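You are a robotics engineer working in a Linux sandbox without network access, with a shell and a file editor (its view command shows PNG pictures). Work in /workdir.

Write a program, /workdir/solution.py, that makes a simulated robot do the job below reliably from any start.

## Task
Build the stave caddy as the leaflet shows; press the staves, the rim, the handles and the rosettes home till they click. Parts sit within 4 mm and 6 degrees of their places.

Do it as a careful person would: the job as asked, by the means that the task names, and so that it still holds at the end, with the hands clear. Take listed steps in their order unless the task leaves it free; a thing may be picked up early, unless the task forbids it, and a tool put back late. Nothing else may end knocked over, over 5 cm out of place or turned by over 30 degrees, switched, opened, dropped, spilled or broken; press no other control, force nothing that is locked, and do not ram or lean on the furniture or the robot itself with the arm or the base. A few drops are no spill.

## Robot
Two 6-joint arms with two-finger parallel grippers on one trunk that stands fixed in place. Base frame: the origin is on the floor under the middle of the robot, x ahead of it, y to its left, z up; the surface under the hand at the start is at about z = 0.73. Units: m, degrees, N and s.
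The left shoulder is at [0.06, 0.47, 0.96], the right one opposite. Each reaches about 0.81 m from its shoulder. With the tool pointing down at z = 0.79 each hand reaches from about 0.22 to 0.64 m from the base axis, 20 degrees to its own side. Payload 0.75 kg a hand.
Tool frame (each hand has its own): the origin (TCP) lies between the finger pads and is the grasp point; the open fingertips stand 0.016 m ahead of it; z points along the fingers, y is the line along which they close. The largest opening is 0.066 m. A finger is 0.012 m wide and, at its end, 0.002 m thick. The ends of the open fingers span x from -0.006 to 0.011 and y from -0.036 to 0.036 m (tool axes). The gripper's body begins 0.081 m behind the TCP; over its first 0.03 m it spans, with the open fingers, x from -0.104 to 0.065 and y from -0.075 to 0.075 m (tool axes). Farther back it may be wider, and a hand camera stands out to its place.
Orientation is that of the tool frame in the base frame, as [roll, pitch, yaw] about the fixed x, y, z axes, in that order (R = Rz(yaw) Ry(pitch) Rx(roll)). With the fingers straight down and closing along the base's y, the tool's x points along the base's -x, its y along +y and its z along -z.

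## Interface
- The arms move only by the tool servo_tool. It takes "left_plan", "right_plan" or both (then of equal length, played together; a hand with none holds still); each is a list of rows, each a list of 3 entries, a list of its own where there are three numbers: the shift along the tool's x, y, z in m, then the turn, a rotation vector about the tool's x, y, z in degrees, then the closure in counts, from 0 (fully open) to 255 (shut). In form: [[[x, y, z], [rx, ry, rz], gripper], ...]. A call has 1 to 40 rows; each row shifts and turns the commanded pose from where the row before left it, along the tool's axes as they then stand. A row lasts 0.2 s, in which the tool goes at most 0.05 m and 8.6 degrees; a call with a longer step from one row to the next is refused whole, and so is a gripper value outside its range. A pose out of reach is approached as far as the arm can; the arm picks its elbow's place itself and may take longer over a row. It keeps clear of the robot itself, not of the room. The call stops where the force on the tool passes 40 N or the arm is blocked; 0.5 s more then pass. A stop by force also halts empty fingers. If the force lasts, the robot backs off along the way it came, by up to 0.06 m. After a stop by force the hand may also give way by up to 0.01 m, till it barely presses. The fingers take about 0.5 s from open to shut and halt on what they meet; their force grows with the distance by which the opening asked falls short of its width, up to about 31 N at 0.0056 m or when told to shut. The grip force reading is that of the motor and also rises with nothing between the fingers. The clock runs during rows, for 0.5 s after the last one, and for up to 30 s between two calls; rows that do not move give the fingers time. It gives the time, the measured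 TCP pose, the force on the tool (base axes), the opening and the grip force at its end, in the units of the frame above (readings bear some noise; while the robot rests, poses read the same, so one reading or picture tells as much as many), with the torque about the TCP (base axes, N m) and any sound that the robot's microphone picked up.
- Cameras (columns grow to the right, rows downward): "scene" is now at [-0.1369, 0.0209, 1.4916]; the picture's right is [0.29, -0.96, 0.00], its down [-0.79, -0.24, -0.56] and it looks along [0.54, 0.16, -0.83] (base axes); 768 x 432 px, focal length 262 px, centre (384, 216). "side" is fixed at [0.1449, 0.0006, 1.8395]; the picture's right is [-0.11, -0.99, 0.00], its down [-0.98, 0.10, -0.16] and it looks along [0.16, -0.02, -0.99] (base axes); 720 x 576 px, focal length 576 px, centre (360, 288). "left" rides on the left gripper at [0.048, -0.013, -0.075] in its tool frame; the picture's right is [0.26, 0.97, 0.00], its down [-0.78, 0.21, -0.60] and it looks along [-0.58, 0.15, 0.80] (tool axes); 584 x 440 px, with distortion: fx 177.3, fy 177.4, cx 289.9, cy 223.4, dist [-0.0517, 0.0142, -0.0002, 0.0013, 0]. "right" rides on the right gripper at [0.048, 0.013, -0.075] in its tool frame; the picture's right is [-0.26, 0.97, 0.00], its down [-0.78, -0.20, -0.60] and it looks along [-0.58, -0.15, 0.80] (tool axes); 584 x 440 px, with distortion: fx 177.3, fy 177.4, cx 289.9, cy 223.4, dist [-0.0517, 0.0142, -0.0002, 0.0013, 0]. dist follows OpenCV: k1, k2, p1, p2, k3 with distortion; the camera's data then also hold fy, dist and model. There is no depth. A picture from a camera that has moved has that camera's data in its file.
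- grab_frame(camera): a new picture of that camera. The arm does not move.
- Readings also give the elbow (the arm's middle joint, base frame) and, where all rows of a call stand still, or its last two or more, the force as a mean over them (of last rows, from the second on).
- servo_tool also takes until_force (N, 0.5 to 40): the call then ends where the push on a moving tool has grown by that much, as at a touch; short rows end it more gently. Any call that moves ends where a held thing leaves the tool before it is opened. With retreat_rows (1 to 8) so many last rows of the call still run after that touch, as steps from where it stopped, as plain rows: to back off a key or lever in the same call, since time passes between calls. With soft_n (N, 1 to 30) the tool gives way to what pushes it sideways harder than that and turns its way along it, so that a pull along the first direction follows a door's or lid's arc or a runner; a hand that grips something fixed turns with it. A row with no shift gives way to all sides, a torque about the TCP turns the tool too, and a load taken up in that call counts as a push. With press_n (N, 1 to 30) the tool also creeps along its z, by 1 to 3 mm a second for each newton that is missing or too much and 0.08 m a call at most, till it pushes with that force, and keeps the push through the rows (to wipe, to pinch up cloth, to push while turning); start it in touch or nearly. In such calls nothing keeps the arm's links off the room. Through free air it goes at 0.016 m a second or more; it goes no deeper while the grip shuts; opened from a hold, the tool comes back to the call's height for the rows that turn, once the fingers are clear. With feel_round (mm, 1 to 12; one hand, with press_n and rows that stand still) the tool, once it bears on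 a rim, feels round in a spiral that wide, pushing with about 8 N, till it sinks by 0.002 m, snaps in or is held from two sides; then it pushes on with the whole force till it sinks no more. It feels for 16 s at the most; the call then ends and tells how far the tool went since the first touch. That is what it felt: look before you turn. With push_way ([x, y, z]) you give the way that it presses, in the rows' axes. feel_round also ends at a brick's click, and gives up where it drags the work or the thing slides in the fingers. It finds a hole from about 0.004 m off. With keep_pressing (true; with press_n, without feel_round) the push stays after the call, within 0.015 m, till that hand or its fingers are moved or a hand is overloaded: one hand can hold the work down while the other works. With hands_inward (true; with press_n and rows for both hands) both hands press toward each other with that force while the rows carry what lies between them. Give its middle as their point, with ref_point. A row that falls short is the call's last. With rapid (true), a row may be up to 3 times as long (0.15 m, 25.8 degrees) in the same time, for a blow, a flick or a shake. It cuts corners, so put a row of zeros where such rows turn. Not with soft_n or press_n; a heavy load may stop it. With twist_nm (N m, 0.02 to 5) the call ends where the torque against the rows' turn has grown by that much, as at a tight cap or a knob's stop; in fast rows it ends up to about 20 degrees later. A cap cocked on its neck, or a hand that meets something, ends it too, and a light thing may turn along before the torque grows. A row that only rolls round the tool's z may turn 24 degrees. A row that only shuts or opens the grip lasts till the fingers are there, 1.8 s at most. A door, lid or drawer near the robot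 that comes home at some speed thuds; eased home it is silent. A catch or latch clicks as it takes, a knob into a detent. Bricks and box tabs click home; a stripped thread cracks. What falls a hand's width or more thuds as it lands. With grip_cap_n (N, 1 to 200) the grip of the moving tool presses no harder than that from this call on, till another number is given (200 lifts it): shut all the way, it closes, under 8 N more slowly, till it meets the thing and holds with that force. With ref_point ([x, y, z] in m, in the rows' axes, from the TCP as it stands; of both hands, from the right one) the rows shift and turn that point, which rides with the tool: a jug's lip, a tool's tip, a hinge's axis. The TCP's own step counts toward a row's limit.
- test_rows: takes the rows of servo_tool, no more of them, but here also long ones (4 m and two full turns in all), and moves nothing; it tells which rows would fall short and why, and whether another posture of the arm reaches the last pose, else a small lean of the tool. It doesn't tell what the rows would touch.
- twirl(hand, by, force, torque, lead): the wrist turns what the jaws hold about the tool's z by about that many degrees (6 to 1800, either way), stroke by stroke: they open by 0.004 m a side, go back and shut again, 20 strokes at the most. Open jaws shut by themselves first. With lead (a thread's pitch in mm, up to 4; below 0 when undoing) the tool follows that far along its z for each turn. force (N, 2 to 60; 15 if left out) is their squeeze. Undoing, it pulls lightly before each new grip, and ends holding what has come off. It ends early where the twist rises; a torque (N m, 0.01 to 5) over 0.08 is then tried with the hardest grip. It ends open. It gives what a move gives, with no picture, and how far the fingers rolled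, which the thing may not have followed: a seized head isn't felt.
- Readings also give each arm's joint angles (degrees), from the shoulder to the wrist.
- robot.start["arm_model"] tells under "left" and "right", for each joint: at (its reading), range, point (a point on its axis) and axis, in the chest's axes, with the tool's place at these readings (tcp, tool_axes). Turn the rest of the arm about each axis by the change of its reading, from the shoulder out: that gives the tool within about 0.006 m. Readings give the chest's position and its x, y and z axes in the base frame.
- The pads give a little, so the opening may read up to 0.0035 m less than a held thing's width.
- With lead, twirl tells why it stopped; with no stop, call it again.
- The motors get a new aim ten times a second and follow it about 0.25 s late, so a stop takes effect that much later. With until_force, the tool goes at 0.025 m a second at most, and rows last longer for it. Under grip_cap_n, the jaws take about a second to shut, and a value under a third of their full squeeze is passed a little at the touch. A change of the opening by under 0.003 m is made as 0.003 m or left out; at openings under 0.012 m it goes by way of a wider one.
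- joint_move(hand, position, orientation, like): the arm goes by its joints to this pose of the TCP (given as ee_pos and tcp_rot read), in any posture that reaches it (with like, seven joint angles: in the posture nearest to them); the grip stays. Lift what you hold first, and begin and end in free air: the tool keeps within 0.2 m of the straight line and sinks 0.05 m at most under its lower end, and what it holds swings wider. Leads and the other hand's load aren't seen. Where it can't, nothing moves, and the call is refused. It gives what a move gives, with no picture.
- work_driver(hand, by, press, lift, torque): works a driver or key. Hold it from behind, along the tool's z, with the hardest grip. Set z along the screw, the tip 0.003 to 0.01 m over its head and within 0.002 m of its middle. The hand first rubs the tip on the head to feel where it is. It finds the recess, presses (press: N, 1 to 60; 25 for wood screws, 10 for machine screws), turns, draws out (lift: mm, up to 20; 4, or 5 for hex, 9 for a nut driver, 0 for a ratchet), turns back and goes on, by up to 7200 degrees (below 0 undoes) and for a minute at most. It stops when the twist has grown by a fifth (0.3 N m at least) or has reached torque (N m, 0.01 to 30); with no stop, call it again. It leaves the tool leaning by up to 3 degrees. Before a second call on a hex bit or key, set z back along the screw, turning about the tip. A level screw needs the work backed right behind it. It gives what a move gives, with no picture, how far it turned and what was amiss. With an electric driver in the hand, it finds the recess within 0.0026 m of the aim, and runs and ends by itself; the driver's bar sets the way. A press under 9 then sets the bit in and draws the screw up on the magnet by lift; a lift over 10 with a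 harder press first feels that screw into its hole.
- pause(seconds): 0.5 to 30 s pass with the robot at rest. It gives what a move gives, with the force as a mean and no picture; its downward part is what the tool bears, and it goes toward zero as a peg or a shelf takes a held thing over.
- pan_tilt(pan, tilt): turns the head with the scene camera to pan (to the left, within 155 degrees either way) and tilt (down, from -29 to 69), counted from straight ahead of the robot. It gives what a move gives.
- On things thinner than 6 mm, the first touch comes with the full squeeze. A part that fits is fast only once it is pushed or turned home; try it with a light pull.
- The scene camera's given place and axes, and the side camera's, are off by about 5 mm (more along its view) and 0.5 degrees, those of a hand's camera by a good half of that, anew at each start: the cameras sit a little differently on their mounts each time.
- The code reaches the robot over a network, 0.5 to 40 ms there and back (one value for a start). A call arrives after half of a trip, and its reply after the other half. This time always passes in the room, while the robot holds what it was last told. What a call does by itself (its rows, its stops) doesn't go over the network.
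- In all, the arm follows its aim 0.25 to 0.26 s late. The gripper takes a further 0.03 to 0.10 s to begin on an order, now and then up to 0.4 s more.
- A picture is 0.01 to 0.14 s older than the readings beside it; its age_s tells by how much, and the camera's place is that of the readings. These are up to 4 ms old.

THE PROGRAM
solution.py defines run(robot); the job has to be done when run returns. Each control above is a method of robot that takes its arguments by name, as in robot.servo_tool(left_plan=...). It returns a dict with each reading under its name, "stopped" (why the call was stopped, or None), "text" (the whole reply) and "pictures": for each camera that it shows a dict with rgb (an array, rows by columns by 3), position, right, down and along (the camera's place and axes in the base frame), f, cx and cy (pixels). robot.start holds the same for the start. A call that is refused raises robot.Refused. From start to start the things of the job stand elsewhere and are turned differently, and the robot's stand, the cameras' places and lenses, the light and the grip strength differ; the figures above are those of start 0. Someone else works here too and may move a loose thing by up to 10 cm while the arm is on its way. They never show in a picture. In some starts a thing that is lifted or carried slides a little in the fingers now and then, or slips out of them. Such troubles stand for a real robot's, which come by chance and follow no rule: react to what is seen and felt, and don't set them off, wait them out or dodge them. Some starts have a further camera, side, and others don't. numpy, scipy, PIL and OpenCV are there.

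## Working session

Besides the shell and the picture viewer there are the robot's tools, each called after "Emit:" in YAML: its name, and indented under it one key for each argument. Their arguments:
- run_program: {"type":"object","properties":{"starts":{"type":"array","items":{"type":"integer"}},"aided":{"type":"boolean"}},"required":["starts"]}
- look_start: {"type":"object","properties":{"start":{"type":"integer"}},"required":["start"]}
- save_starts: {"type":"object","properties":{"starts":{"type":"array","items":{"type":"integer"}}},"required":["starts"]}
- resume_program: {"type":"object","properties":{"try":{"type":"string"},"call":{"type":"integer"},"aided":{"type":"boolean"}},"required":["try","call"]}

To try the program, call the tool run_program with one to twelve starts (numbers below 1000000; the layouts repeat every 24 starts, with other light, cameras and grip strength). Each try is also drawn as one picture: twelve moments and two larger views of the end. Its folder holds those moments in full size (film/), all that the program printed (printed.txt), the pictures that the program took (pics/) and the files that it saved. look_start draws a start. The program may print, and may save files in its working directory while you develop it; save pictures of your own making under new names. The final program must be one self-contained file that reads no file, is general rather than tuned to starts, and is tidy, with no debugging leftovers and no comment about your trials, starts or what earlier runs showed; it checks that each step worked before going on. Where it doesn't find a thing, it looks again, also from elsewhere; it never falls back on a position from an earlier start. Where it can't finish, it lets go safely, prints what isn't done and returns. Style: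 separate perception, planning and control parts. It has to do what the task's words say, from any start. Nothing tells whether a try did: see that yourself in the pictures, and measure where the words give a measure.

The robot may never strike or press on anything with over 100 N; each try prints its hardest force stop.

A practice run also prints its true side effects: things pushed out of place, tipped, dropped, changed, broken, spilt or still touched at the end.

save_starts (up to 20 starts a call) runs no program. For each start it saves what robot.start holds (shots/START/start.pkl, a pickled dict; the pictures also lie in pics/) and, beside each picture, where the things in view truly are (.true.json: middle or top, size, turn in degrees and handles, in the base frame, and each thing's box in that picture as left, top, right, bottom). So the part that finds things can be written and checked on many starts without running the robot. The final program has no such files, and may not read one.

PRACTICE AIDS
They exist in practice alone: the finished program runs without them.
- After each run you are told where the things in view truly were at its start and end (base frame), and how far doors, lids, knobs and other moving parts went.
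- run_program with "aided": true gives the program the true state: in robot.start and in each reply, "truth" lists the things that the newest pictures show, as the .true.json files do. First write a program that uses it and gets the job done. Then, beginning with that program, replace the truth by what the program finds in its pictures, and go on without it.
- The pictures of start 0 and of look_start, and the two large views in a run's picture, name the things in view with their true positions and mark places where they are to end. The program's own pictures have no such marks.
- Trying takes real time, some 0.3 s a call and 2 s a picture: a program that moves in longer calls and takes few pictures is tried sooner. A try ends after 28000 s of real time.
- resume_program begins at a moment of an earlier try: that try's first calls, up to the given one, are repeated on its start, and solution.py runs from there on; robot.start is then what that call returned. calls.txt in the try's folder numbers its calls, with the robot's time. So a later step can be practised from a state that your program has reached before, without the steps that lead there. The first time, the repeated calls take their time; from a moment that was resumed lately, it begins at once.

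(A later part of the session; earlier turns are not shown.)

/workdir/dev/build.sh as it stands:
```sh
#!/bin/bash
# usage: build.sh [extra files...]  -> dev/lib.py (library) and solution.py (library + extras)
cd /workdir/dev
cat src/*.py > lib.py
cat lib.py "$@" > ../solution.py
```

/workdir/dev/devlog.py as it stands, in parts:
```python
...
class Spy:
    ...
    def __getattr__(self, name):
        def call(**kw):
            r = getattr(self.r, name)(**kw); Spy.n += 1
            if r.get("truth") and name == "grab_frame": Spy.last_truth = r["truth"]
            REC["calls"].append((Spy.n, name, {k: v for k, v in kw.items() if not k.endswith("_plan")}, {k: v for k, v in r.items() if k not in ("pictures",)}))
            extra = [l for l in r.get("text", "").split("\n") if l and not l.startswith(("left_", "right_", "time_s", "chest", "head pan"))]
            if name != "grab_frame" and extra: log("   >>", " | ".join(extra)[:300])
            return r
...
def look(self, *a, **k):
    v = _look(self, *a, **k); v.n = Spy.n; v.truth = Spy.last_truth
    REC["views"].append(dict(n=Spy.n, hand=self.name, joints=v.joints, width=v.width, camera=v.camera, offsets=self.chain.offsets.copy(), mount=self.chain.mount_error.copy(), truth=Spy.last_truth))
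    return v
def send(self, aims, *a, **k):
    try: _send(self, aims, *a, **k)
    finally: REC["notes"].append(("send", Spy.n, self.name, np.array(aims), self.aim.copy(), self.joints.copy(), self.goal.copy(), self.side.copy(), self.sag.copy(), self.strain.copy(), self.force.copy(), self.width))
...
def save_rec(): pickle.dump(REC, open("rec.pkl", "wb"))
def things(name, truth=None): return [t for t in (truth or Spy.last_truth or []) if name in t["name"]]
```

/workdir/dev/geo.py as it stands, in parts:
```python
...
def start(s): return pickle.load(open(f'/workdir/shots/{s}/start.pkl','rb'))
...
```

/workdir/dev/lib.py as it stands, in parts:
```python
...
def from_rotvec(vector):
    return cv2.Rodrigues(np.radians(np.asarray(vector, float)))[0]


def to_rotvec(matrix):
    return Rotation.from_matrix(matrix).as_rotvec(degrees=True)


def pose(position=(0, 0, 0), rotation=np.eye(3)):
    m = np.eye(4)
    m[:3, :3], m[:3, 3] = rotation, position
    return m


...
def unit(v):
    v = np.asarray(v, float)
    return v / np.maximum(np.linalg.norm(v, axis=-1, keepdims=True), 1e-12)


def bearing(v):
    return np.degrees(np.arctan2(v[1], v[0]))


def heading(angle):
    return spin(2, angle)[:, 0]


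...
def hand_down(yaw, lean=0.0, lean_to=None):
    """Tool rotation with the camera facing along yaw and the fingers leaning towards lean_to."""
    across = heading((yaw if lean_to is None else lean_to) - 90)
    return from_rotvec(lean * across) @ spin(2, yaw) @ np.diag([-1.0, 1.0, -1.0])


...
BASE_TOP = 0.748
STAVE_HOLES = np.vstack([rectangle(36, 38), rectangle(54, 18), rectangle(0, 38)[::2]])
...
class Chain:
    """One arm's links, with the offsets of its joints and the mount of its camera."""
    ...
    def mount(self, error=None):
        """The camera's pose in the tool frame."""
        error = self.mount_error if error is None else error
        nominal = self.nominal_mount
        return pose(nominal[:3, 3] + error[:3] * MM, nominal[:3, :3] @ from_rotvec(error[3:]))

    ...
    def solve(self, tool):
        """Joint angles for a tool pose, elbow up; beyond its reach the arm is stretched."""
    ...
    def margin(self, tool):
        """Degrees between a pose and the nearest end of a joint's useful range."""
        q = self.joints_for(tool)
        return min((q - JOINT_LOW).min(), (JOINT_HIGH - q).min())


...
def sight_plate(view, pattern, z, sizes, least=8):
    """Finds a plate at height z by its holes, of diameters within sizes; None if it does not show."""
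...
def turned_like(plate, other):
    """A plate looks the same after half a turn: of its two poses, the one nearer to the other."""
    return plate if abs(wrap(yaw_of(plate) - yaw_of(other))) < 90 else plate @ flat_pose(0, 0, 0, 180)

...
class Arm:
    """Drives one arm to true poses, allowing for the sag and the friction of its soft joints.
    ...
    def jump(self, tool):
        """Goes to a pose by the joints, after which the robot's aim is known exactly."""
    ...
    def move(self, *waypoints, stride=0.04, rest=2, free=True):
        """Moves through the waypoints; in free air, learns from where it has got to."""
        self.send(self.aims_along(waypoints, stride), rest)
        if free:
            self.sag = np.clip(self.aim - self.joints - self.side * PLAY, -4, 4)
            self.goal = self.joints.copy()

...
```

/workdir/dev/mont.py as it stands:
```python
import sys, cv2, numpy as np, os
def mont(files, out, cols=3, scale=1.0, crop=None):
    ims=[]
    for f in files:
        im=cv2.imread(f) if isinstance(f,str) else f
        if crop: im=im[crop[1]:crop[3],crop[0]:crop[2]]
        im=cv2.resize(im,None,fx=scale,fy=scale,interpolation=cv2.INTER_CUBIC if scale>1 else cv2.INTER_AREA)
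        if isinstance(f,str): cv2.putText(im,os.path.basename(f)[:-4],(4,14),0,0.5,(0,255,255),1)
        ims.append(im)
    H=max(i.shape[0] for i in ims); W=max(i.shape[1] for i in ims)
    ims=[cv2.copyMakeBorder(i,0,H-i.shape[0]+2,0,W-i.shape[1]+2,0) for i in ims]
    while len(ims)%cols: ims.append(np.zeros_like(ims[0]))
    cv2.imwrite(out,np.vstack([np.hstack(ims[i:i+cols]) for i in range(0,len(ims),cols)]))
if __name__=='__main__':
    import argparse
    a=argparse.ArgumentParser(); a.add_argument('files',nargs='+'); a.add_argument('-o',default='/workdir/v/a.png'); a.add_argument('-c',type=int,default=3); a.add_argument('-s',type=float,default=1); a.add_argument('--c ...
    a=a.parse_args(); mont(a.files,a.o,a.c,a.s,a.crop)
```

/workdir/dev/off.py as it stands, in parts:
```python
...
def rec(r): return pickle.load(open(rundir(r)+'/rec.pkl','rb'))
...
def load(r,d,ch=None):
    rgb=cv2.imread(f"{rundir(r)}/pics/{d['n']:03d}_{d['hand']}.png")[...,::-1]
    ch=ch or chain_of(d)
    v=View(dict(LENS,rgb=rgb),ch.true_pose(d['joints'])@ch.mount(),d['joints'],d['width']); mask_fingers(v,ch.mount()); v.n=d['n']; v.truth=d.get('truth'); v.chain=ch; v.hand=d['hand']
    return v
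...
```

```bash
cd /workdir/runs; cat 006_start0/log.txt; head -30 006_start3/log.txt; tail -12 006_start3/log.txt
```

```text
[1] left jump [-0.15 -0.94  0.1  -0.04 -0.16 -0.34] [-1. -1.  1.  1. -1. -1.]
[2] right jump [ 0.16 -0.81  0.03  0.16 -0.21 -0.48] [ 1. -1.  1.  1. -1. -1.]
[3]    >> right joints allow a turn about the tool's z of: [170.0, -170.0]
[3] move (0.28, 0, 10, 0) [ 0.07  1.13  0.14 -0.07  0.63  0.13] sag [-0.07 -1.13 -0.14  0.07 -0.63 -0.13]
[4]    >> right joints allow a turn about the tool's z of: [170.0, -170.0]
[4]     [ 0.09  0.43 -0.04  0.02 -0.09 -0.18] [-0.25 -1.   -1.    0.82 -1.   -1.  ] [3.98 0.4 ]
[5]    >> right joints allow a turn about the tool's z of: [170.0, -170.0]
[5]     [-0.03 -0.32  0.08 -0.19 -0.37  0.06] [-1.   -1.   -0.4   0.45  0.54  1.  ] [3.15 0.64]
[6]    >> right joints allow a turn about the tool's z of: [170.0, -170.0]
[6]     [-0.07 -0.33  0.06  0.1  -0.12  0.04] [-0.46  1.   -1.    1.    1.   -0.02] [2.98 0.43]
[7]    >> right joints allow a turn about the tool's z of: [170.0, -170.0]
[7]     [-0.07 -0.03  0.05  0.09 -0.01  0.05] [ 0.74  1.   -1.   -0.68  1.   -0.72] [0.36 0.16]
[8]    sight (10, np.float64(0.07542673191924779), array([360.94,   6.2 , 735.2 ]), np.float64(5.6702514016283905))
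[9]    >> right joints allow a turn about the tool's z of: [130.0, -210.0]
[9] move (0.2, -45, 15, 0) [-0.2   0.21  0.26  0.23  0.09 -0.6 ] sag [ 0.21 -1.07 -0.55 -0.18 -0.13  0.5 ]
[10]    >> right joints allow a turn about the tool's z of: [130.0, -210.0]
[10]     [ 0.24  0.25 -0.03 -0.21 -0.11  0.51] [ 1. -1. -1. -1. -1.  1.] [2.72 0.22]
[11]    >> right joints allow a turn about the tool's z of: [130.0, -210.0]
[11]     [-0.14 -0.1   0.02  0.   -0.15  0.08] [-1.   -1.   -0.55  1.    0.81 -1.  ] [1.76 0.31]
[12]    >> right joints allow a turn about the tool's z of: [130.0, -210.0]
[12]     [ 0.02 -0.12  0.04  0.23  0.14 -0.24] [ 1.    0.67 -0.82  0.99  1.   -1.  ] [1.25 0.23]
[13]    >> right joints allow a turn about the tool's z of: [130.0, -210.0]
[13]     [ 0.02 -0.03 -0.08  0.    0.09 -0.24] [ 0.66  1.   -1.   -1.   -1.    1.  ] [0.73 0.25]
[14]    sight (10, np.float64(0.07954695613840515), array([350.71,  11.17, 733.42]), np.float64(5.1039130957068295))
[15]    >> right joints allow a turn about the tool's z of: [210.0, -130.0]
[15] move (0.2, 45, 15, 0) [ 0.14  0.03 -0.05 -0.38  0.15  0.52] sag [-0.07 -1.09 -0.45  0.17 -0.27 -0.14]
[16]    >> right joints allow a turn about the tool's z of: [220.0, -130.0]
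[16]     [-0.03  0.04 -0.09  0.1   0.03 -0.14] [-1.    0.53 -0.11  1.   -1.   -1.  ] [0.33 0.09]
[17]    >> right joints allow a turn about the tool's z of: [210.0, -130.0]
[17]     [-0.    0.03 -0.05  0.   -0.08 -0.06] [-0.54 -0.19  1.   -0.65 -1.    1.  ] [0.44 0.1 ]
[18]    >> right joints allow a turn about the tool's z of: [210.0, -130.0]
[18]     [ 0.01 -0.03  0.08 -0.02  0.    0.04] [-0.49 -0.76  1.   -0.72  0.27  1.  ] [0.41 0.06]
[19]    >> right joints allow a turn about the tool's z of: [220.0, -130.0]
[19]     [-0.01  0.01 -0.01 -0.01  0.19  0.  ] [-0.59 -0.3  -0.32 -0.31  0.27  0.26] [0.67 0.19]
[20]    sight (10, np.float64(0.07296616000881509), array([355.96,  13.66, 737.56]), np.float64(5.753832443783923))
[21]    >> right joints allow a turn about the tool's z of: [150.0, -190.0]
[21] move (0.2, 0, 15, -25) [ 0.07 -0.16  0.29  0.21 -0.43 -0.18] sag [-0.1  -0.99 -0.67 -0.1   0.02  0.19]
[22]    >> right joints allow a turn about the tool's z of: [150.0, -190.0]
[22]     [ 0.07 -0.    0.05  0.19 -0.06 -0.11] [-0.15  1.   -1.   -1.    1.    1.  ] [1.37 0.22]
[23]    >> right joints allow a turn about the tool's z of: [150.0, -190.0]
[23]     [-0.13  0.2  -0.13 -0.39  0.16  0.46] [-1.  1. -1. -1.  1.  1.] [2.58 0.58]
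[24]    >> right joints allow a turn about the tool's z of: [150.0, -190.0]
[24]     [-0.14  0.14  0.07  0.49 -0.2  -0.14] [ 1. -1.  1.  1. -1. -1.] [2.47 0.49]
[25]    >> right joints allow a turn about the tool's z of: [150.0, -190.0]
[25]     [ 0.09  0.17 -0.1   0.02  0.42 -0.1 ] [ 1.   -1.   -0.16 -1.    1.    1.  ] [1.75 0.48]
[26]    sight (10, np.float64(0.06262193200996713), array([359.85,  20.1 , 747.86]), np.float64(5.715947774975032))
[27]    >> right joints allow a turn about the tool's z of: [170.0, -170.0]
[27] move (0.19, 0, 0, 0) [-0.32 -0.68  0.45 -0.62 -0.59  0.29] sag [ 0.33 -0.83 -1.01  0.2   0.28 -0.2 ]
[28]    >> right joints allow a turn about the tool's z of: [170.0, -170.0]
[28]     [ 0.39  0.44 -0.72  0.23  0.39 -0.33] [ 1.  1. -1.  1.  1. -1.] [4.85 0.72]
[29]    >> right joints allow a turn about the tool's z of: [170.0, -170.0]
[29]     [-0.14  0.23  0.55 -0.02 -0.29  0.11] [-1. -1.  1. -1. -1.  1.] [5.78 0.55]
[30]    >> right joints allow a turn about the tool's z of: [170.0, -170.0]
[30]     [ 0.13  0.27 -0.72 -0.08  0.65 -0.2 ] [ 1.   -1.   -1.   -0.63  1.   -0.81] [1.52 0.41]
[31]    >> right joints allow a turn about the tool's z of: [170.0, -170.0]
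[31]     [-0.09 -0.11  0.57  0.1  -0.56  0.02] [-1.   -1.    1.    0.78 -1.    1.  ] [1.92 0.19]
[32]    sight (10, np.float64(0.07726253542074346), array([355.82,  10.57, 735.78]), np.float64(5.364020668601848))
[33]    >> right joints allow a turn about the tool's z of: [170.0, -170.0]
[33] move (0.24, 0, 0, 0) [ 0.22 -0.91 -0.17 -0.31  0.18  0.58] sag [-0.18 -0.74 -0.52  0.28 -0.1  -0.37]
[35]    >> right joints allow a turn about the tool's z of: [130.0, -210.0]
[35] move (0.2, -50, 10, 0) [-0.03 -0.41 -0.04  0.08  0.04 -0.25] sag [-0.15 -0.33 -0.48  0.2  -0.14 -0.13]
[37]    >> right joints allow a turn about the tool's z of: [210.0, -130.0]
[37] move (0.2, 40, 10, 0) [-0.15  0.42  0.04  0.31  0.02 -0.16] sag [-0.01 -0.75 -0.53 -0.11 -0.15  0.03]
[39]    >> right joints allow a turn about the tool's z of: [170.0, -170.0]
[39] move (0.24, 0, 0, 0) [ 0.02  0.14  0.47 -0.11 -0.42 -0.12] sag [-0.03 -0.89 -1.    0.    0.26  0.15]
[41]    >> right joints allow a turn about the tool's z of: [130.0, -220.0]
[41] move (0.2, -50, 10, 0) [-0.1   0.06 -0.23  0.2   0.1  -0.53] sag [ 0.08 -0.95 -0.77 -0.2   0.16  0.68]
[43]    >> right joints allow a turn about the tool's z of: [210.0, -130.0]
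[43] move (0.2, 40, 10, 0) [ 0.19 -0.05 -0.29 -0.39  0.37  0.87] sag [-0.12 -0.9  -0.48  0.19 -0.21 -0.19]
[45]    >> right joints allow a turn about the tool's z of: [170.0, -170.0]
[45] move (0.24, 0, 0, 0) [-0.21  0.37 -0.36  0.22 -0.   -0.6 ] sag [ 0.09 -1.27 -0.12 -0.02 -0.21  0.4 ]
[47]    >> right joints allow a turn about the tool's z of: [130.0, -220.0]
[47] move (0.2, -50, 10, 0) [-0.07 -0.37  0.19  0.16  0.25 -0.3 ] sag [ 0.16 -0.9  -0.31 -0.18 -0.47  0.7 ]
[49]    >> right joints allow a turn about the tool's z of: [210.0, -130.0]
[49] move (0.2, 40, 10, 0) [ 0.24 -0.08  0.18 -0.21 -0.23  0.62] sag [-0.08 -0.82 -0.49  0.03 -0.24  0.09]
[51]    >> right joints allow a turn about the tool's z of: [170.0, -170.0]
[51] move (0.24, 0, 0, 0) [ 0.1   0.03  0.15 -0.11 -0.18  0.21] sag [-0.18 -0.86 -0.64  0.14 -0.06 -0.13]
[53]    >> right joints allow a turn about the tool's z of: [130.0, -220.0]
[53] move (0.2, -50, 10, 0) [-0.4  -0.45  0.31  0.42 -0.34 -0.6 ] sag [ 0.22 -0.4  -0.95 -0.28  0.28  0.47]
[55]    >> right joints allow a turn about the tool's z of: [210.0, -130.0]
[55] move (0.2, 40, 10, 0) [ 0.26  0.56 -0.74 -0.44  0.79  0.5 ] sag [-0.05 -0.97 -0.21  0.15 -0.51 -0.03]
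[1] left jump [-0.33 -0.9   0.06 -0.03 -0.36 -0.53] [-1. -1.  1. -1. -1. -1.]
[2] right jump [-0.29 -0.86 -0.01 -0.05 -0.04 -0.19] [-1. -1.  1. -1. -1. -1.]
[3]    >> right joints allow a turn about the tool's z of: [170.0, -170.0]
[3] move (0.28, 0, 10, 0) [ 0.17  1.33  0.39  0.07  0.28 -0.07] sag [-0.17 -1.33 -0.39 -0.07 -0.28  0.07]
[4]    >> right joints allow a turn about the tool's z of: [170.0, -170.0]
[4]     [-0.14  0.34  0.28  0.02 -0.51 -0.06] [-1.   -1.   -1.   -0.14 -1.    0.2 ] [5.1  0.13]
[5]    >> right joints allow a turn about the tool's z of: [170.0, -170.0]
[5]     [-0.03 -0.3   0.5  -0.2  -0.21  0.38] [ 1.  -1.  -1.  -0.4  1.   1. ] [1.33 0.42]
[6]    >> right joints allow a turn about the tool's z of: [170.0, -170.0]
[6]     [ 0.02  0.06 -1.07  0.27  0.51 -0.24] [ 1.  1. -1.  1.  1. -1.] [5.79 0.6 ]
[7]    >> right joints allow a turn about the tool's z of: [170.0, -170.0]
[7]     [ 0.04  0.    0.33 -0.15  0.07  0.15] [ 0.63  0.    1.   -1.   -1.    1.  ] [2.45 0.42]
[8]    sight (10, np.float64(0.05779233925001244), array([404.11,  69.14, 745.06]), np.float64(2.045463600479261))
[9]    >> right joints allow a turn about the tool's z of: [130.0, -210.0]
[9] move (0.2, -45, 15, 0) [ 0.02 -0.67  0.97  0.05 -0.73 -0.37] sag [-0.08 -0.76 -1.39 -0.06  0.59  0.23]
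[10]    >> right joints allow a turn about the tool's z of: [130.0, -210.0]
[10]     [-0.08  0.14 -0.26  0.1   0.25 -0.1 ] [-1.    1.   -1.    0.12  1.    1.  ] [0.54 0.15]
[11]    >> right joints allow a turn about the tool's z of: [130.0, -210.0]
[11]     [-0.06  0.12 -0.21 -0.34  0.2   0.52] [ 0.32 -1.    1.   -1.   -1.    1.  ] [1.76 0.58]
[12]    >> right joints allow a turn about the tool's z of: [130.0, -210.0]
[12]     [-0.01  0.21 -0.29  0.19  0.07  0.14] [ 1. -1.  1.  1. -1. -1.] [0.97 0.27]
[13]    >> right joints allow a turn about the tool's z of: [130.0, -210.0]
[13]     [ 0.01  0.17 -0.21  0.17  0.03 -0.34] [ 1. -1.  1. -1. -1. -1.] [1.01 0.34]
[14]    sight (10, np.float64(0.05561017064933141), array([404.68,  69.72, 745.67]), np.float64(2.067739662105571))
[15]    >> right joints allow a turn about the tool's z of: [220.0, -130.0]
[15] move (0.2, 45, 15, 0) [ 0.04 -0.07  0.34 -0.15 -0.09  0.06] sag [ 0.02 -1.34 -0.76 -0.04  0.13 -0.05]
[16]    >> right joints allow a turn about the tool's z of: [220.0, -130.0]
[16]     [ 0.04 -0.1  -0.05 -0.14  0.47  0.03] [ 0.41  1.   -1.    1.    0.52 -1.  ] [1.53 0.35]
[17]    >> right joints allow a turn about the tool's z of: [220.0, -130.0]
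[17]     [ 0.02  0.05 -0.24  0.11  0.03 -0.06] [-0.18  1.   -0.22  1.   -1.   -1.  ] [1.35 0.2 ]
[45]    >> right joints allow a turn about the tool's z of: [170.0, -170.0]
[45] move (0.24, 0, 0, 0) [-0.25  0.11 -0.02  0.42 -0.27 -0.62] sag [ 0.15 -1.04 -0.75 -0.1   0.2   0.3 ]
[47]    >> right joints allow a turn about the tool's z of: [130.0, -220.0]
[47] move (0.2, -50, 10, 0) [ 0.12  0.   -0.3   0.05  0.44 -0.19] sag [ 0.03 -1.04 -0.45 -0.15 -0.24  0.49]
[49]    >> right joints allow a turn about the tool's z of: [210.0, -130.0]
[49] move (0.2, 40, 10, 0) [-0.13  0.1  -0.11 -0.02  0.08  0.25] sag [ 0.16 -1.15 -0.34 -0.12 -0.32  0.24]
[51]    >> right joints allow a turn about the tool's z of: [170.0, -170.0]
[51] move (0.24, 0, 0, 0) [ 0.3  -0.2   0.19 -0.32 -0.2   0.22] sag [-0.15 -0.94 -0.54  0.19 -0.13  0.02]
[53]    >> right joints allow a turn about the tool's z of: [130.0, -220.0]
[53] move (0.2, -50, 10, 0) [-0.3  -0.11 -0.2   0.68 -0.1  -0.7 ] sag [ 0.16 -0.83 -0.34 -0.48 -0.02  0.71]
[55]    >> right joints allow a turn about the tool's z of: [210.0, -130.0]
[55] move (0.2, 40, 10, 0) [ 0.07  0.03  0.28 -0.55  0.02  0.93] sag [ 0.09 -0.86 -0.62  0.07 -0.04 -0.21]
```

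```bash
cd /workdir/dev; cat > an5.py <<'E'
from off import *
R=rec('006_start0')
calls={c[0]:c for c in R['calls']}
prev=None
for n in R['notes'][:26]:
    _,k,h,aims,aim,q,goal,side,sag,strain,F,w=n
    r=calls[k][3]; qj=np.delete(r[h+'_joint angles'],2)
    if prev is not None and np.abs(aim-prev[0]).max()<3: print(k,'daim',aim-prev[0],'dq',q-prev[1],'dqj',qj-prev[2],'D',aim-q)
    else: print(k,'q',q,'ik-j',q-qj,'D',aim-q)
    prev=aim,q,qj
E
python3 an5.py
```

```text
3 q [58.59 34.82 61.61  0.19 75.47 -1.34] ik-j [-0.01 -0.08  0.21 -0.01 -0.23  0.06] D [ 0.23 -0.58 -0.59  0.04 -0.49 -0.35]
4 daim [-0.45 -2.23 -0.14  0.18 -0.91 -0.13] dq [ 0.01 -0.7  -0.18  0.09 -0.72 -0.3 ] dqj [ 0.  -0.7 -0.1  0.1 -0.9 -0.3] D [-0.24 -2.11 -0.56  0.13 -0.68 -0.17]
5 daim [-0.31 -0.43  0.31 -0.06  0.31  0.62] dq [-0.12 -0.75  0.12 -0.22 -0.27  0.24] dqj [-0.1 -0.7  0.1 -0.3 -0.2  0.3] D [-0.43 -1.78 -0.37  0.28 -0.1   0.21]
6 daim [ 0.19  1.42 -0.36  0.25  0.43 -0.28] dq [-0.04 -0.01 -0.03  0.29  0.24 -0.02] dqj [0.  0.  0.  0.3 0.2 0. ] D [-0.2  -0.35 -0.7   0.24  0.09 -0.06]
7 daim [ 0.43  0.33 -0.06 -0.27  0.12 -0.2 ] dq [ 0.01  0.3  -0.01 -0.01  0.11  0.01] dqj [ 0.   0.2  0.   0.   0.1 -0.1] D [ 0.23 -0.32 -0.74 -0.02  0.1  -0.26]
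9 q [56.35 33.52 79.2   1.33 52.86 40.46] ik-j [ 0.05 -0.08  0.1  -0.07 -0.04  0.06] D [-0.09 -0.52 -0.1  -0.28 -0.27  0.72]
10 daim [ 0.8  -1.31 -1.16 -0.23 -0.09  0.6 ] dq [ 0.44  0.04 -0.29 -0.44 -0.2   1.11] dqj [ 0.5  0.  -0.3 -0.5 -0.2  1.1] D [ 0.27 -1.87 -0.98 -0.08 -0.16  0.21]
11 daim [-0.84 -0.25  0.23  0.41  0.36 -0.95] dq [-0.38 -0.35  0.04  0.21 -0.04 -0.43] dqj [-0.4 -0.3  0.   0.2  0.  -0.3] D [-0.19 -1.77 -0.79  0.12  0.24 -0.3 ]
12 daim [ 0.74  1.02 -0.14 -0.    0.17 -0.08] dq [ 0.16 -0.02  0.02  0.23  0.29 -0.31] dqj [ 0.2  0.   0.   0.2  0.4 -0.5] D [ 0.39 -0.73 -0.95 -0.11  0.12 -0.07]
13 daim [-0.12  0.3  -0.12 -0.43 -0.42  0.68] dq [-0.    0.09 -0.12 -0.22 -0.05 -0.  ] dqj [ 0.   0.  -0.1 -0.2 -0.1  0.1] D [ 0.27 -0.52 -0.96 -0.31 -0.25  0.61]
15 q [ 61.32  36.25  72.74  -0.76  56.14 -43.06] ik-j [ 0.02 -0.05  0.14  0.04 -0.06 -0.06] D [ 0.23 -0.54 -0.9   0.07 -0.13 -0.36]
16 daim [-0.74 -0.29  0.45  0.58 -0.43 -0.52] dq [-0.17  0.01 -0.04  0.48 -0.12 -0.66] dqj [-0.1  0.   0.   0.4 -0.1 -0.6] D [-0.34 -0.85 -0.41  0.17 -0.44 -0.22]
17 daim [ 0.16 -0.43  0.59 -0.26 -0.03  0.58] dq [ 0.02 -0.01  0.05 -0.09 -0.11  0.08] dqj [ 0.   0.   0.   0.  -0.1  0. ] D [-0.2  -1.27  0.14  0.   -0.36  0.28]
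18 daim [ 0.02 -0.35  0.05 -0.01  0.25  0.06] dq [ 0.01 -0.06  0.13 -0.03  0.08  0.1 ] dqj [0.  0.  0.1 0.  0.1 0. ] D [-0.19 -1.56  0.06  0.02 -0.19  0.23]
19 daim [-0.04  0.28 -0.67  0.07 -0.   -0.21] dq [-0.02  0.03 -0.09  0.01  0.19 -0.04] dqj [0.  0.  0.  0.  0.2 0. ] D [-0.21 -1.32 -0.53  0.07 -0.38  0.07]
21 q [ 73.7   40.74  69.57 -30.59  62.99  22.66] ik-j [ 0.   -0.06  0.07 -0.09 -0.01  0.06] D [ 0.2  -0.44 -1.12 -0.2   0.16  0.41]
22 daim [-0.41  0.16 -0.29 -0.21  0.43  0.18] dq [ 0.    0.16 -0.24 -0.02  0.37  0.07] dqj [ 0.   0.2 -0.3 -0.1  0.4  0.1] D [-0.22 -0.44 -1.17 -0.39  0.22  0.53]
23 daim [-0.33  0.   -0.05 -0.19  0.06  0.11] dq [-0.21  0.2  -0.18 -0.58  0.23  0.57] dqj [-0.2  0.2 -0.2 -0.5  0.3  0.5] D [-0.34 -0.64 -1.04 -0.    0.06  0.07]
24 daim [ 0.73 -1.3   1.03  0.59 -0.44 -0.9 ] dq [-0.01 -0.06  0.2   0.88 -0.36 -0.6 ] dqj [ 0.   0.   0.1  0.8 -0.3 -0.6] D [ 0.4  -1.88 -0.21 -0.3  -0.03 -0.23]
25 daim [ 0.14 -0.14 -0.59 -0.69  0.48  0.58] dq [ 0.24  0.03 -0.17 -0.47  0.62  0.05] dqj [ 0.2  0.  -0.1 -0.4  0.6  0. ] D [ 0.3  -2.06 -0.63 -0.52 -0.17  0.31]
27 q [58.31 48.2  50.87 -0.48 74.13 -1.05] ik-j [ 0.01 -0.1   0.07 -0.08  0.03  0.05] D [ 0.03 -0.28 -1.46  0.3   0.42 -0.42]
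28 daim [ 0.92  0.68 -0.45  0.62  0.59 -0.29] dq [ 0.71  1.11 -1.17  0.85  0.98 -0.62] dqj [ 0.7  1.1 -1.2  0.7  1.1 -0.6] D [ 0.24 -0.72 -0.74  0.07  0.03 -0.08]
29 daim [-0.99 -1.54  1.62 -0.43 -0.67  0.77] dq [-0.52 -0.2   1.27 -0.26 -0.67  0.44] dqj [-0.5 -0.1  1.1 -0.2 -0.6  0.5] D [-0.22 -2.05 -0.4  -0.11  0.03  0.25]
30 daim [ 0.74 -0.23 -1.45  0.06  0.57 -0.51] dq [ 0.27  0.04 -1.28 -0.06  0.93 -0.31] dqj [ 0.3 -0.1 -1.1 -0.1  0.8 -0.3] D [ 0.24 -2.32 -0.58  0.01 -0.33  0.05]
31 daim [-0.73 -0.27  1.62  0.23 -0.93  0.6 ] dq [-0.22 -0.38  1.29  0.19 -1.2   0.23] dqj [-0.2 -0.3  1.2  0.2 -1.1  0.2] D [-0.27 -2.21 -0.25  0.05 -0.06  0.43]
33 q [ 33.23  -1.49 119.63  -0.31  60.95  -1.72] ik-j [ 0.03 -0.09  0.13  0.09 -0.15 -0.02] D [-0.48 -1.29 -0.07  0.18  0.04 -0.59]
```

```bash
cd /workdir/dev; cat > an6.py <<'E'
from off import *
def readpose(r,h): return pose(r[h+'_ee_pos'],Rotation.from_euler('xyz',r[h+'_tcp_rot'],degrees=True).as_matrix())
log,pics=pickle.load(open(f'/workdir/runs/005_start0/log.pkl','rb'))
prev=None
for tag,h,cmd,r in log[:75]:
    if h!='right': continue
    ch=Chain(h); q=ch.solve(readpose(r,h)); qc=ch.solve(pose(*cmd))
    if prev is not None: print('%-6s'%tag,'daim',qc-prev[0],'dq',q-prev[1],'D',qc-q)
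    prev=qc,q
E
python3 an6.py
```

```text
pause  daim [0. 0. 0. 0. 0. 0.] dq [ 0.03  0.19 -0.35 -0.02  0.06  0.04] D [ 0.2  -0.05  0.09  1.04 -1.06 -0.59]
pause  daim [0. 0. 0. 0. 0. 0.] dq [-0.01 -0.02  0.04  0.06 -0.12 -0.15] D [ 0.21 -0.03  0.06  0.98 -0.94 -0.44]
pause  daim [0. 0. 0. 0. 0. 0.] dq [-0.01  0.08 -0.13  0.01  0.06 -0.02] D [ 0.22 -0.11  0.19  0.97 -1.   -0.43]
pause  daim [0. 0. 0. 0. 0. 0.] dq [ 0.02 -0.   -0.03 -0.01 -0.07  0.03] D [ 0.2  -0.11  0.22  0.98 -0.93 -0.45]
pause  daim [0. 0. 0. 0. 0. 0.] dq [ 0.01  0.05 -0.06 -0.01 -0.09  0.02] D [ 0.19 -0.16  0.28  1.   -0.84 -0.48]
pause  daim [0. 0. 0. 0. 0. 0.] dq [ 0.01  0.12 -0.12  0.06  0.   -0.13] D [ 0.18 -0.28  0.4   0.94 -0.84 -0.35]
step   daim [ 0.    0.12  0.1  -0.   -0.22  0.  ] dq [ 0.01  0.02 -0.04 -0.01 -0.07  0.01] D [ 0.17 -0.17  0.55  0.94 -0.99 -0.36]
step   daim [ 0.    0.12  0.1  -0.   -0.22  0.  ] dq [-0.01  0.06  0.05 -0.01 -0.32  0.01] D [ 0.18 -0.12  0.6   0.95 -0.89 -0.36]
step   daim [ 0.    0.12  0.1  -0.   -0.22  0.  ] dq [-0.    0.08 -0.07 -0.01 -0.31  0.01] D [ 0.18 -0.07  0.76  0.96 -0.8  -0.37]
step   daim [ 0.    0.12  0.09 -0.   -0.22  0.  ] dq [ 0.    0.14  0.18 -0.01 -0.31  0.02] D [ 0.18 -0.08  0.68  0.97 -0.71 -0.39]
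step   daim [ 0.    0.13  0.09 -0.   -0.22  0.  ] dq [ 0.01  0.16  0.17 -0.01 -0.23  0.02] D [ 0.17 -0.12  0.6   0.98 -0.7  -0.4 ]
step   daim [ 0.    0.13  0.09 -0.   -0.22  0.  ] dq [ 0.    0.14 -0.    0.06 -0.14 -0.13] D [ 0.16 -0.13  0.69  0.92 -0.77 -0.27]
step   daim [ 0.    0.13  0.09 -0.   -0.22  0.  ] dq [-0.02  0.15  0.02  0.01 -0.07 -0.03] D [ 0.19 -0.16  0.77  0.9  -0.92 -0.24]
step   daim [ 0.    0.13  0.09 -0.   -0.22  0.  ] dq [ 0.    0.1   0.12 -0.01 -0.32  0.02] D [ 0.18 -0.13  0.74  0.91 -0.82 -0.25]
step   daim [ 0.   -0.13 -0.09  0.    0.22 -0.  ] dq [ 0.01  0.04 -0.09 -0.    0.14  0.01] D [ 0.17 -0.3   0.73  0.91 -0.74 -0.26]
step   daim [ 0.   -0.13 -0.09  0.    0.22 -0.  ] dq [ 0.   -0.01  0.07  0.    0.04  0.  ] D [ 0.17 -0.42  0.57  0.92 -0.56 -0.27]
step   daim [ 0.   -0.13 -0.09  0.    0.22 -0.  ] dq [ 0.03  0.03 -0.04 -0.16  0.31  0.15] D [ 0.14 -0.58  0.52  1.08 -0.66 -0.42]
step   daim [ 0.   -0.13 -0.09  0.    0.22 -0.  ] dq [ 0.01  0.    0.    0.01  0.2  -0.  ] D [ 0.13 -0.7   0.43  1.08 -0.64 -0.42]
step   daim [ 0.   -0.12 -0.09  0.    0.22 -0.  ] dq [0. 0. 0. 0. 0. 0.] D [ 0.13 -0.83  0.33  1.08 -0.42 -0.42]
step   daim [ 0.   -0.12 -0.1   0.    0.22 -0.  ] dq [ 0.01  0.04 -0.05  0.01  0.31 -0.  ] D [ 0.13 -0.99  0.29  1.07 -0.52 -0.42]
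step   daim [ 0.   -0.12 -0.1   0.    0.22 -0.  ] dq [-0.   -0.01 -0.03  0.01  0.23 -0.02] D [ 0.13 -1.11  0.22  1.06 -0.53 -0.41]
step   daim [ 0.   -0.12 -0.1   0.    0.22 -0.  ] dq [ 0.02 -0.1   0.1  -0.    0.1   0.02] D [ 0.12 -1.13  0.02  1.07 -0.41 -0.43]
step   daim [ 0.   -0.12 -0.1   0.    0.22 -0.  ] dq [-0.01  0.01 -0.02  0.02  0.31 -0.04] D [ 0.13 -1.26 -0.06  1.05 -0.5  -0.4 ]
step   daim [ 0.   -0.12 -0.1   0.    0.22 -0.  ] dq [-0.   -0.   -0.05  0.01  0.15 -0.01] D [ 0.13 -1.38 -0.11  1.05 -0.42 -0.39]
step   daim [ 0.   -0.12 -0.1   0.    0.22 -0.  ] dq [ 0.03  0.02 -0.11 -0.01  0.19  0.03] D [ 0.11 -1.52 -0.1   1.06 -0.39 -0.42]
step   daim [ 0.   -0.12 -0.11  0.    0.22 -0.  ] dq [ 0.01  0.02 -0.15  0.01  0.33 -0.01] D [ 0.1  -1.66 -0.06  1.05 -0.5  -0.41]
step   daim [ 0.   -0.12 -0.11  0.    0.22 -0.  ] dq [-0.01 -0.14  0.1   0.01  0.04 -0.01] D [ 0.11 -1.64 -0.26  1.05 -0.32 -0.41]
step   daim [ 0.   -0.12 -0.11  0.    0.22 -0.  ] dq [ 0.   -0.22 -0.1   0.01  0.31 -0.01] D [ 0.11 -1.54 -0.27  1.04 -0.41 -0.4 ]
step   daim [ 0.   -0.11 -0.11  0.    0.22 -0.  ] dq [ 0.   -0.08 -0.06  0.    0.15 -0.01] D [ 0.11 -1.57 -0.32  1.04 -0.33 -0.4 ]
step   daim [ 0.   -0.11 -0.11  0.    0.23 -0.  ] dq [ 0.01 -0.16 -0.1   0.    0.27  0.  ] D [ 0.1  -1.52 -0.33  1.04 -0.37 -0.4 ]
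step   daim [ 0.    0.11  0.11 -0.   -0.23  0.  ] dq [-0.01  0.   -0.13  0.01  0.13 -0.01] D [ 0.1  -1.41 -0.08  1.03 -0.72 -0.39]
step   daim [ 0.    0.11  0.11 -0.   -0.22  0.  ] dq [ 0.   -0.03  0.   -0.01 -0.17  0.01] D [ 0.1  -1.26  0.02  1.04 -0.77 -0.4 ]
step   daim [ 0.    0.12  0.11 -0.   -0.22  0.  ] dq [ 0.03  0.   -0.04 -0.03 -0.26  0.05] D [ 0.07 -1.15  0.17  1.06 -0.74 -0.44]
step   daim [ 0.    0.12  0.11 -0.   -0.22  0.  ] dq [-0.02 -0.06  0.1  -0.01 -0.44 -0.01] D [ 0.09 -0.97  0.18  1.07 -0.53 -0.43]
step   daim [ 0.    0.12  0.11 -0.   -0.22  0.  ] dq [ 0.    0.03 -0.08 -0.    0.05  0.  ] D [ 0.09 -0.89  0.37  1.06 -0.8  -0.43]
step   daim [ 0.    0.12  0.1  -0.   -0.22  0.  ] dq [ 0.01 -0.03  0.05 -0.02 -0.32  0.03] D [ 0.08 -0.74  0.42  1.08 -0.69 -0.46]
step   daim [ 0.    0.12  0.1  -0.   -0.22  0.  ] dq [ 0.01  0.    0.05 -0.02 -0.26  0.03] D [ 0.07 -0.63  0.47  1.1  -0.66 -0.48]
step   daim [ 0.    0.12  0.1  -0.   -0.22  0.  ] dq [-0.   -0.03  0.06 -0.   -0.13  0.  ] D [ 0.07 -0.48  0.51  1.1  -0.75 -0.48]
step   daim [ 0.   -0.27  0.48 -0.   -0.21  0.01] dq [ 0.01  0.05  0.17 -0.01 -0.23  0.02] D [ 0.06 -0.8   0.81  1.11 -0.73 -0.5 ]
step   daim [ 0.   -0.27  0.48 -0.   -0.21  0.01] dq [-0.01 -0.02  0.77  0.07 -0.25 -0.15] D [ 0.08 -1.05  0.52  1.04 -0.68 -0.34]
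step   daim [ 0.   -0.27  0.47 -0.   -0.2   0.01] dq [-0.03 -0.05  0.55  0.01 -0.4  -0.03] D [ 0.11 -1.27  0.44  1.03 -0.48 -0.31]
step   daim [ 0.   -0.27  0.47 -0.   -0.2   0.01] dq [-0.02  0.02  0.28  0.01 -0.11 -0.02] D [ 0.13 -1.55  0.62  1.01 -0.58 -0.29]
step   daim [ 0.   -0.27  0.47 -0.   -0.2   0.01] dq [ 0.05 -0.36  0.68 -0.3  -0.51  0.19] D [ 0.08 -1.46  0.42  1.31 -0.27 -0.47]
step   daim [ 0.   -0.27  0.47 -0.   -0.2   0.01] dq [-0.   -0.33  0.73 -0.01 -0.3   0.01] D [ 0.09 -1.4   0.15  1.31 -0.17 -0.47]
step   daim [ 0.   -0.26  0.46 -0.   -0.2   0.01] dq [-0.02 -0.14  0.16  0.07 -0.03 -0.17] D [ 0.11 -1.53  0.45  1.23 -0.34 -0.3 ]
step   daim [ 0.   -0.26  0.46 -0.   -0.2   0.01] dq [ 0.03 -0.33  0.51 -0.09 -0.28  0.2 ] D [ 0.08 -1.46  0.4   1.32 -0.26 -0.49]
step   daim [-0.    0.26 -0.46  0.    0.2  -0.01] dq [ 0.   -0.01 -0.01  0.    0.01 -0.  ] D [ 0.08 -1.18 -0.05  1.33 -0.08 -0.5 ]
step   daim [-0.    0.26 -0.46  0.    0.2  -0.01] dq [ 0.    0.02 -0.06  0.    0.14 -0.  ] D [ 0.07 -0.94 -0.45  1.33 -0.03 -0.5 ]
step   daim [-0.    0.27 -0.47  0.    0.2  -0.01] dq [-0.01 -0.   -0.14  0.    0.04 -0.01] D [ 0.08 -0.67 -0.78  1.33  0.13 -0.5 ]
step   daim [-0.    0.27 -0.47  0.    0.2  -0.01] dq [ 0.01 -0.01 -0.72  0.01  0.43 -0.01] D [ 0.06 -0.4  -0.52  1.32 -0.1  -0.5 ]
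step   daim [-0.    0.27 -0.47  0.    0.2  -0.01] dq [ 0.02  0.04 -0.46 -0.01  0.12  0.03] D [ 0.04 -0.17 -0.53  1.34 -0.02 -0.53]
step   daim [-0.    0.27 -0.47  0.    0.2  -0.01] dq [-0.02  0.08 -0.48  0.02  0.2  -0.04] D [ 0.06  0.02 -0.53  1.32 -0.02 -0.49]
step   daim [-0.    0.27 -0.48  0.    0.21 -0.01] dq [ 0.01  0.32 -0.44 -0.    0.12  0.01] D [ 0.05 -0.03 -0.56  1.32  0.07 -0.5 ]
step   daim [-0.    0.27 -0.48  0.    0.21 -0.01] dq [ 0.02  0.17 -0.37 -0.    0.2   0.01] D [ 0.03  0.07 -0.67  1.33  0.08 -0.52]
step   daim [-0.    0.27 -0.48  0.    0.21 -0.01] dq [-0.01  0.28 -0.64  0.02  0.36 -0.03] D [ 0.04  0.06 -0.51  1.32 -0.07 -0.5 ]
step   daim [-0.    0.27 -0.48  0.    0.21 -0.01] dq [ 0.01  0.24 -0.35 -0.    0.1   0.01] D [ 0.03  0.09 -0.65  1.32  0.03 -0.51]
step   daim [-0.    0.28 -0.49  0.    0.21 -0.01] dq [-0.01  0.32 -0.58  0.02  0.26 -0.03] D [ 0.04  0.05 -0.55  1.31 -0.02 -0.49]
step   daim [-0.    0.28 -0.49  0.    0.21 -0.01] dq [ 0.02  0.43 -0.69 -0.    0.27  0.01] D [ 0.02 -0.1  -0.35  1.31 -0.07 -0.5 ]
step   daim [-0.    0.28 -0.49  0.    0.22 -0.01] dq [-0.01  0.26 -0.57  0.02  0.31 -0.03] D [ 0.03 -0.08 -0.27  1.3  -0.16 -0.48]
step   daim [-0.    0.28 -0.5   0.    0.22 -0.01] dq [ 0.    0.23 -0.44  0.    0.22 -0.  ] D [ 0.02 -0.03 -0.32  1.29 -0.17 -0.48]
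step   daim [-0.    0.28 -0.5   0.    0.22 -0.01] dq [ 0.   0.1 -0.2  0.   0.1  0. ] D [ 0.02  0.15 -0.62  1.3  -0.05 -0.49]
step   daim [-0.    0.28 -0.5   0.    0.22 -0.01] dq [-0.02  0.42 -0.77  0.02  0.35 -0.04] D [ 0.03  0.02 -0.36  1.28 -0.17 -0.45]
step   daim [ 0.   -0.28  0.5  -0.   -0.22  0.01] dq [ 0.01  0.02 -0.03 -0.    0.01  0.01] D [ 0.03 -0.28  0.17  1.28 -0.41 -0.46]
step   daim [ 0.   -0.28  0.5  -0.   -0.22  0.01] dq [ 0.    0.    0.05 -0.01 -0.15  0.01] D [ 0.03 -0.56  0.62  1.28 -0.48 -0.46]
step   daim [ 0.   -0.28  0.5  -0.   -0.22  0.01] dq [ 0.01 -0.02  0.48 -0.01 -0.25  0.03] D [ 0.02 -0.82  0.64  1.29 -0.44 -0.48]
step   daim [ 0.   -0.28  0.49 -0.   -0.22  0.01] dq [ 0.01 -0.07  0.56 -0.01 -0.19  0.02] D [ 0.01 -1.03  0.58  1.3  -0.47 -0.49]
step   daim [ 0.   -0.28  0.49 -0.   -0.21  0.01] dq [ 0.02  0.04  0.57 -0.02 -0.2   0.03] D [-0.   -1.34  0.51  1.31 -0.48 -0.52]
step   daim [ 0.   -0.28  0.49 -0.   -0.21  0.01] dq [-0.01 -0.08  0.5  -0.01 -0.31  0.  ] D [ 0.01 -1.53  0.49  1.31 -0.38 -0.52]
step   daim [ 0.   -0.27  0.48 -0.   -0.21  0.01] dq [-0.   -0.23  0.33 -0.   -0.1   0.  ] D [ 0.01 -1.58  0.65  1.31 -0.49 -0.52]
step   daim [ 0.   -0.27  0.48 -0.   -0.21  0.01] dq [ 0.01 -0.22  0.52 -0.02 -0.3   0.03] D [ 0.   -1.63  0.61  1.32 -0.4  -0.54]
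step   daim [ 0.18  0.   -0.01 -0.11  0.    0.25] dq [-0.   -0.08  0.1  -0.   -0.02  0.  ] D [ 0.18 -1.54  0.5   1.21 -0.37 -0.29]
step   daim [ 0.18  0.   -0.01 -0.11  0.01  0.25] dq [ 0.06 -0.04  0.11 -0.1  -0.16  0.23] D [ 0.3  -1.49  0.38  1.2  -0.2  -0.27]
step   daim [ 0.18  0.01 -0.01 -0.11  0.01  0.25] dq [ 0.14 -0.01  0.04 -0.08  0.07  0.18] D [ 0.34 -1.48  0.33  1.16 -0.26 -0.21]
```

```bash
cd /workdir/dev; sed -i 's/"chest", "head pan"))\]/"chest", "head pan", "right joints", "left joints"))]/' devlog.py; cat > vp.py <<'E'

def view_pose(arm, target, distance, turn, lean, side):
    ch = arm.chain
    out = bearing(target - ch.shoulder)
    for extra in range(0, 60, 3):
        R = from_rotvec(side * heading(out)) @ hand_down(out + turn, lean + extra, out)
        eye = target - distance * R @ unit([-0.1, 0, 1])
        T = pose(eye - R @ ch.mount()[:3, 3], R)
        if ch.margin(T) > 3 and T[2, 3] > 0.84: return T
    return None
E
cat > e2.py <<'E'

def run(robot):
    robot = Spy(robot)
    rng = np.random.default_rng(1)
    try:
        arms = {h: Arm(robot, h) for h in ("left", "right")}
        for h, a in arms.items():
            a.jump(pose([0.3, -0.4 * a.chain.side, 1.0], hand_down(20 * a.chain.side)))
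        b = things("base", robot.start["truth"])[0]; P = np.array([*b["centre"][:2], BASE_TOP])
        a = arms["right"]
        T = view_pose(a, P, 0.18, 0, 15, 0); a.move(T)
        aim0 = a.aim.copy()
        for i in range(6): a.send([], rest=1)
        for i in range(40):
            a.send([a.aim + 0.15 * (1 if (i // 10) % 2 == 0 else -1) * np.array([1, 1.5, -1.5, 1, 1, 1])], rest=2)
            if i < 20: a.look()
        for i in range(120):
            a.send([aim0 + rng.uniform(-1, 1, 6) * [0.8, 1.5, 1.2, 0.6, 0.6, 0.7]], rest=2)
            if i < 15: a.look()
        for i in range(60):
            a.send(np.linspace(a.aim, aim0 + rng.uniform(-1, 1, 6) * [0.8, 1.5, 1.2, 0.6, 0.6, 0.7], 6)[1:], rest=2)
    finally:
        save_rec()
E
./build.sh devlog.py vp.py e2.py
```

```text
(no output)
```

Emit:
run_program:
  starts: [0]
  aided: true

```text
start 0: the program ran to its end; ended at 311 s after 264 calls; force stops 0; side effects: none; picture: runs/007_start0/film.png
truly, at the start (base frame, m): drilled caddy base middle [0.343, 0.019, 0.739], turned -5.0 degrees; lining pad middle [0.28, -0.36, 0.745], turned -90.0 degrees; plaited band middle [0.466, 0.233, 0.747], turned -86.0 degrees; plaited band middle [0.296, 0.382, 0.747], turned -86.0 degrees; plaited band middle [0.456, 0.393, 0.747], turned -86.0 degrees; plaited band middle [0.307, 0.223, 0.747], turned -86.0 degrees; wooden stave middle [0.475, -0.175, 0.786], turned -90.0 degrees; wooden stave middle [0.475, -0.225, 0.786], turned -90.0 degrees; wooden stave middle [0.475, -0.275, 0.786], turned -90.0 degrees; wooden stave middle [0.475, -0.325, 0.786], turned -90.0 degrees; wooden stave middle [0.475, -0.375, 0.786], turned -90.0 degrees; wooden stave middle [0.52,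 -0.175, 0.786], turned -90.0 degrees; wooden stave middle [0.52, -0.225, 0.786], turned -90.0 degrees; wooden stave middle [0.52, -0.275, 0.786], turned -90.0 degrees; wooden stave middle [0.52, -0.325, 0.786], turned -90.0 degrees; wooden stave middle [0.52, -0.375, 0.786], turned -90.0 degrees
truly, at the end (base frame, m): drilled caddy base middle [0.343, 0.019, 0.739], turned -5.0 degrees; lining pad middle [0.28, -0.36, 0.745], turned -90.0 degrees; plaited band middle [0.466, 0.233, 0.747], turned -86.0 degrees; plaited band middle [0.296, 0.382, 0.747], turned -86.0 degrees; plaited band middle [0.456, 0.393, 0.747], turned -86.0 degrees; plaited band middle [0.307, 0.223, 0.747], turned -86.0 degrees; wooden stave middle [0.475, -0.175, 0.786], turned -90.0 degrees; wooden stave middle [0.475, -0.225, 0.786], turned -90.0 degrees; wooden stave middle [0.475, -0.275, 0.786], turned -90.0 degrees; wooden stave middle [0.475, -0.325, 0.786], turned -90.0 degrees; wooden stave middle [0.475, -0.375, 0.786], turned -90.0 degrees; wooden stave middle [0.52, -0.175, 0.786], turned -90.0 degrees; wooden stave middle [0.52, -0.225, 0.786], turned -90.0 degrees; wooden stave middle [0.52, -0.275, 0.786], turned -90.0 degrees; wooden stave middle [0.52, -0.325, 0.786], turned -90.0 degrees; wooden stave middle [0.52, -0.375, 0.786], turned -90.0 degrees
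```

```bash
cd /workdir/dev; cat > plot.py <<'E'
import numpy as np, cv2
def scatter(series,size=(420,320),title='',lines=False):
    im=np.full((size[1],size[0],3),255,np.uint8)
    X=np.concatenate([s[0] for s in series]);Y=np.concatenate([s[1] for s in series])
    x0,x1,y0,y1=X.min(),X.max()+1e-9,Y.min(),Y.max()+1e-9
    f=lambda x,y:(int(40+(x-x0)/(x1-x0)*(size[0]-50)),int(size[1]-25-(y-y0)/(y1-y0)*(size[1]-45)))
    for t in np.linspace(0,1,5):
        cv2.line(im,f(x0,y0+t*(y1-y0)),f(x1,y0+t*(y1-y0)),(225,225,225));cv2.putText(im,'%.3g'%(y0+t*(y1-y0)),(0,f(0,y0+t*(y1-y0))[1]),0,.35,0)
        cv2.putText(im,'%.3g'%(x0+t*(x1-x0)),(f(x0+t*(x1-x0),0)[0]-14,size[1]-8),0,.35,0)
    cols=[(255,0,0),(0,0,255),(0,160,0),(0,140,255),(160,0,160),(0,0,0)]
    for k,(x,y) in enumerate(series):
        p=[f(a,b) for a,b in zip(x,y)]
        for a in p: cv2.circle(im,a,2,cols[k%6],-1)
        if lines: cv2.polylines(im,[np.array(p,np.int32)],False,cols[k%6])
    cv2.putText(im,title,(45,12),0,.45,0)
    return im
E
cat > an7.py <<'E'
from off import *
from plot import *
R=rec('007_start0')
calls={c[0]:c for c in R['calls']}
N=R['notes'][1:]
A=np.array([n[4] for n in N]);Q=np.array([n[5] for n in N]);QJ=np.array([np.delete(calls[n[1]][3]['right_joint angles'],2) for n in N])
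print(Q[:6]);print((Q-QJ).std(0),(Q-QJ).mean(0))
ims=[]
for j in range(6):
    ims.append(scatter([(A[s,j]-Q[s.start-1:s.stop-1,j],Q[s,j]-Q[s.start-1:s.stop-1,j]) for s in (slice(6,46),slice(46,166),slice(166,226))],title=f'j{j} dq vs aim-qprev'))
for j in range(6):
    ims.append(scatter([(np.arange(46),(A-Q)[:46,j])],title=f'D{j}',lines=True))
mont(ims,'/workdir/v/a.png',3,1)
# reading vs picture
E_=[]
for d in R['views']:
    v=load('007_start0',d); s=sight_plate(v,STAVE_HOLES,BASE_TOP,(0.005,0.012)); p=turned_like(s.plate,np.eye(4)); E_.append(np.r_[p[:3,3]*1000,to_rotvec(p[:3,:3])])
print(np.array(E_)-np.mean(E_,0))
E
python3 an7.py
```

```text
[[58.42 40.06 71.83  0.51 54.82 -1.63]
 [58.43 40.03 71.9   0.51 54.68 -1.62]
 [58.44 40.04 71.86  0.51 54.7  -1.62]
 [58.45 40.06 71.83  0.51 54.72 -1.61]
 [58.46 40.03 71.86  0.5  54.71 -1.59]
 [58.47 40.05 71.83  0.5  54.73 -1.58]]
[0.03 0.04 0.07 0.05 0.07 0.06] [-0.   -0.08  0.14  0.01 -0.11  0.05][ WARN:0@0.327] global loadsave.cpp:275 findDecoder imread_('/workdir/runs/007_start0/pics/011_right.png'): can't open/read file: check file path/integrity
Traceback (most recent call last):
  File "/workdir/dev/an7.py", line 17, in <module>
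    v=load('007_start0',d); s=sight_plate(v,STAVE_HOLES,BASE_TOP,(0.005,0.012)); p=turned_like(s.plate,np.eye(4)); E_.append(np.r_[p[:3,3]*1000,to_rotvec(p[:3,:3])])
  File "/workdir/dev/off.py", line 12, in load
    rgb=cv2.imread(f"{rundir(r)}/pics/{d['n']:03d}_{d['hand']}.png")[...,::-1]
        ~~~~~~~~~~~~~~~~~~~~~~~~~~~~~~~~~~~~~~~~~~~~~~~~~~~~~~~~~~~~^^^^^^^^^^
TypeError: 'NoneType' object is not subscriptable
```

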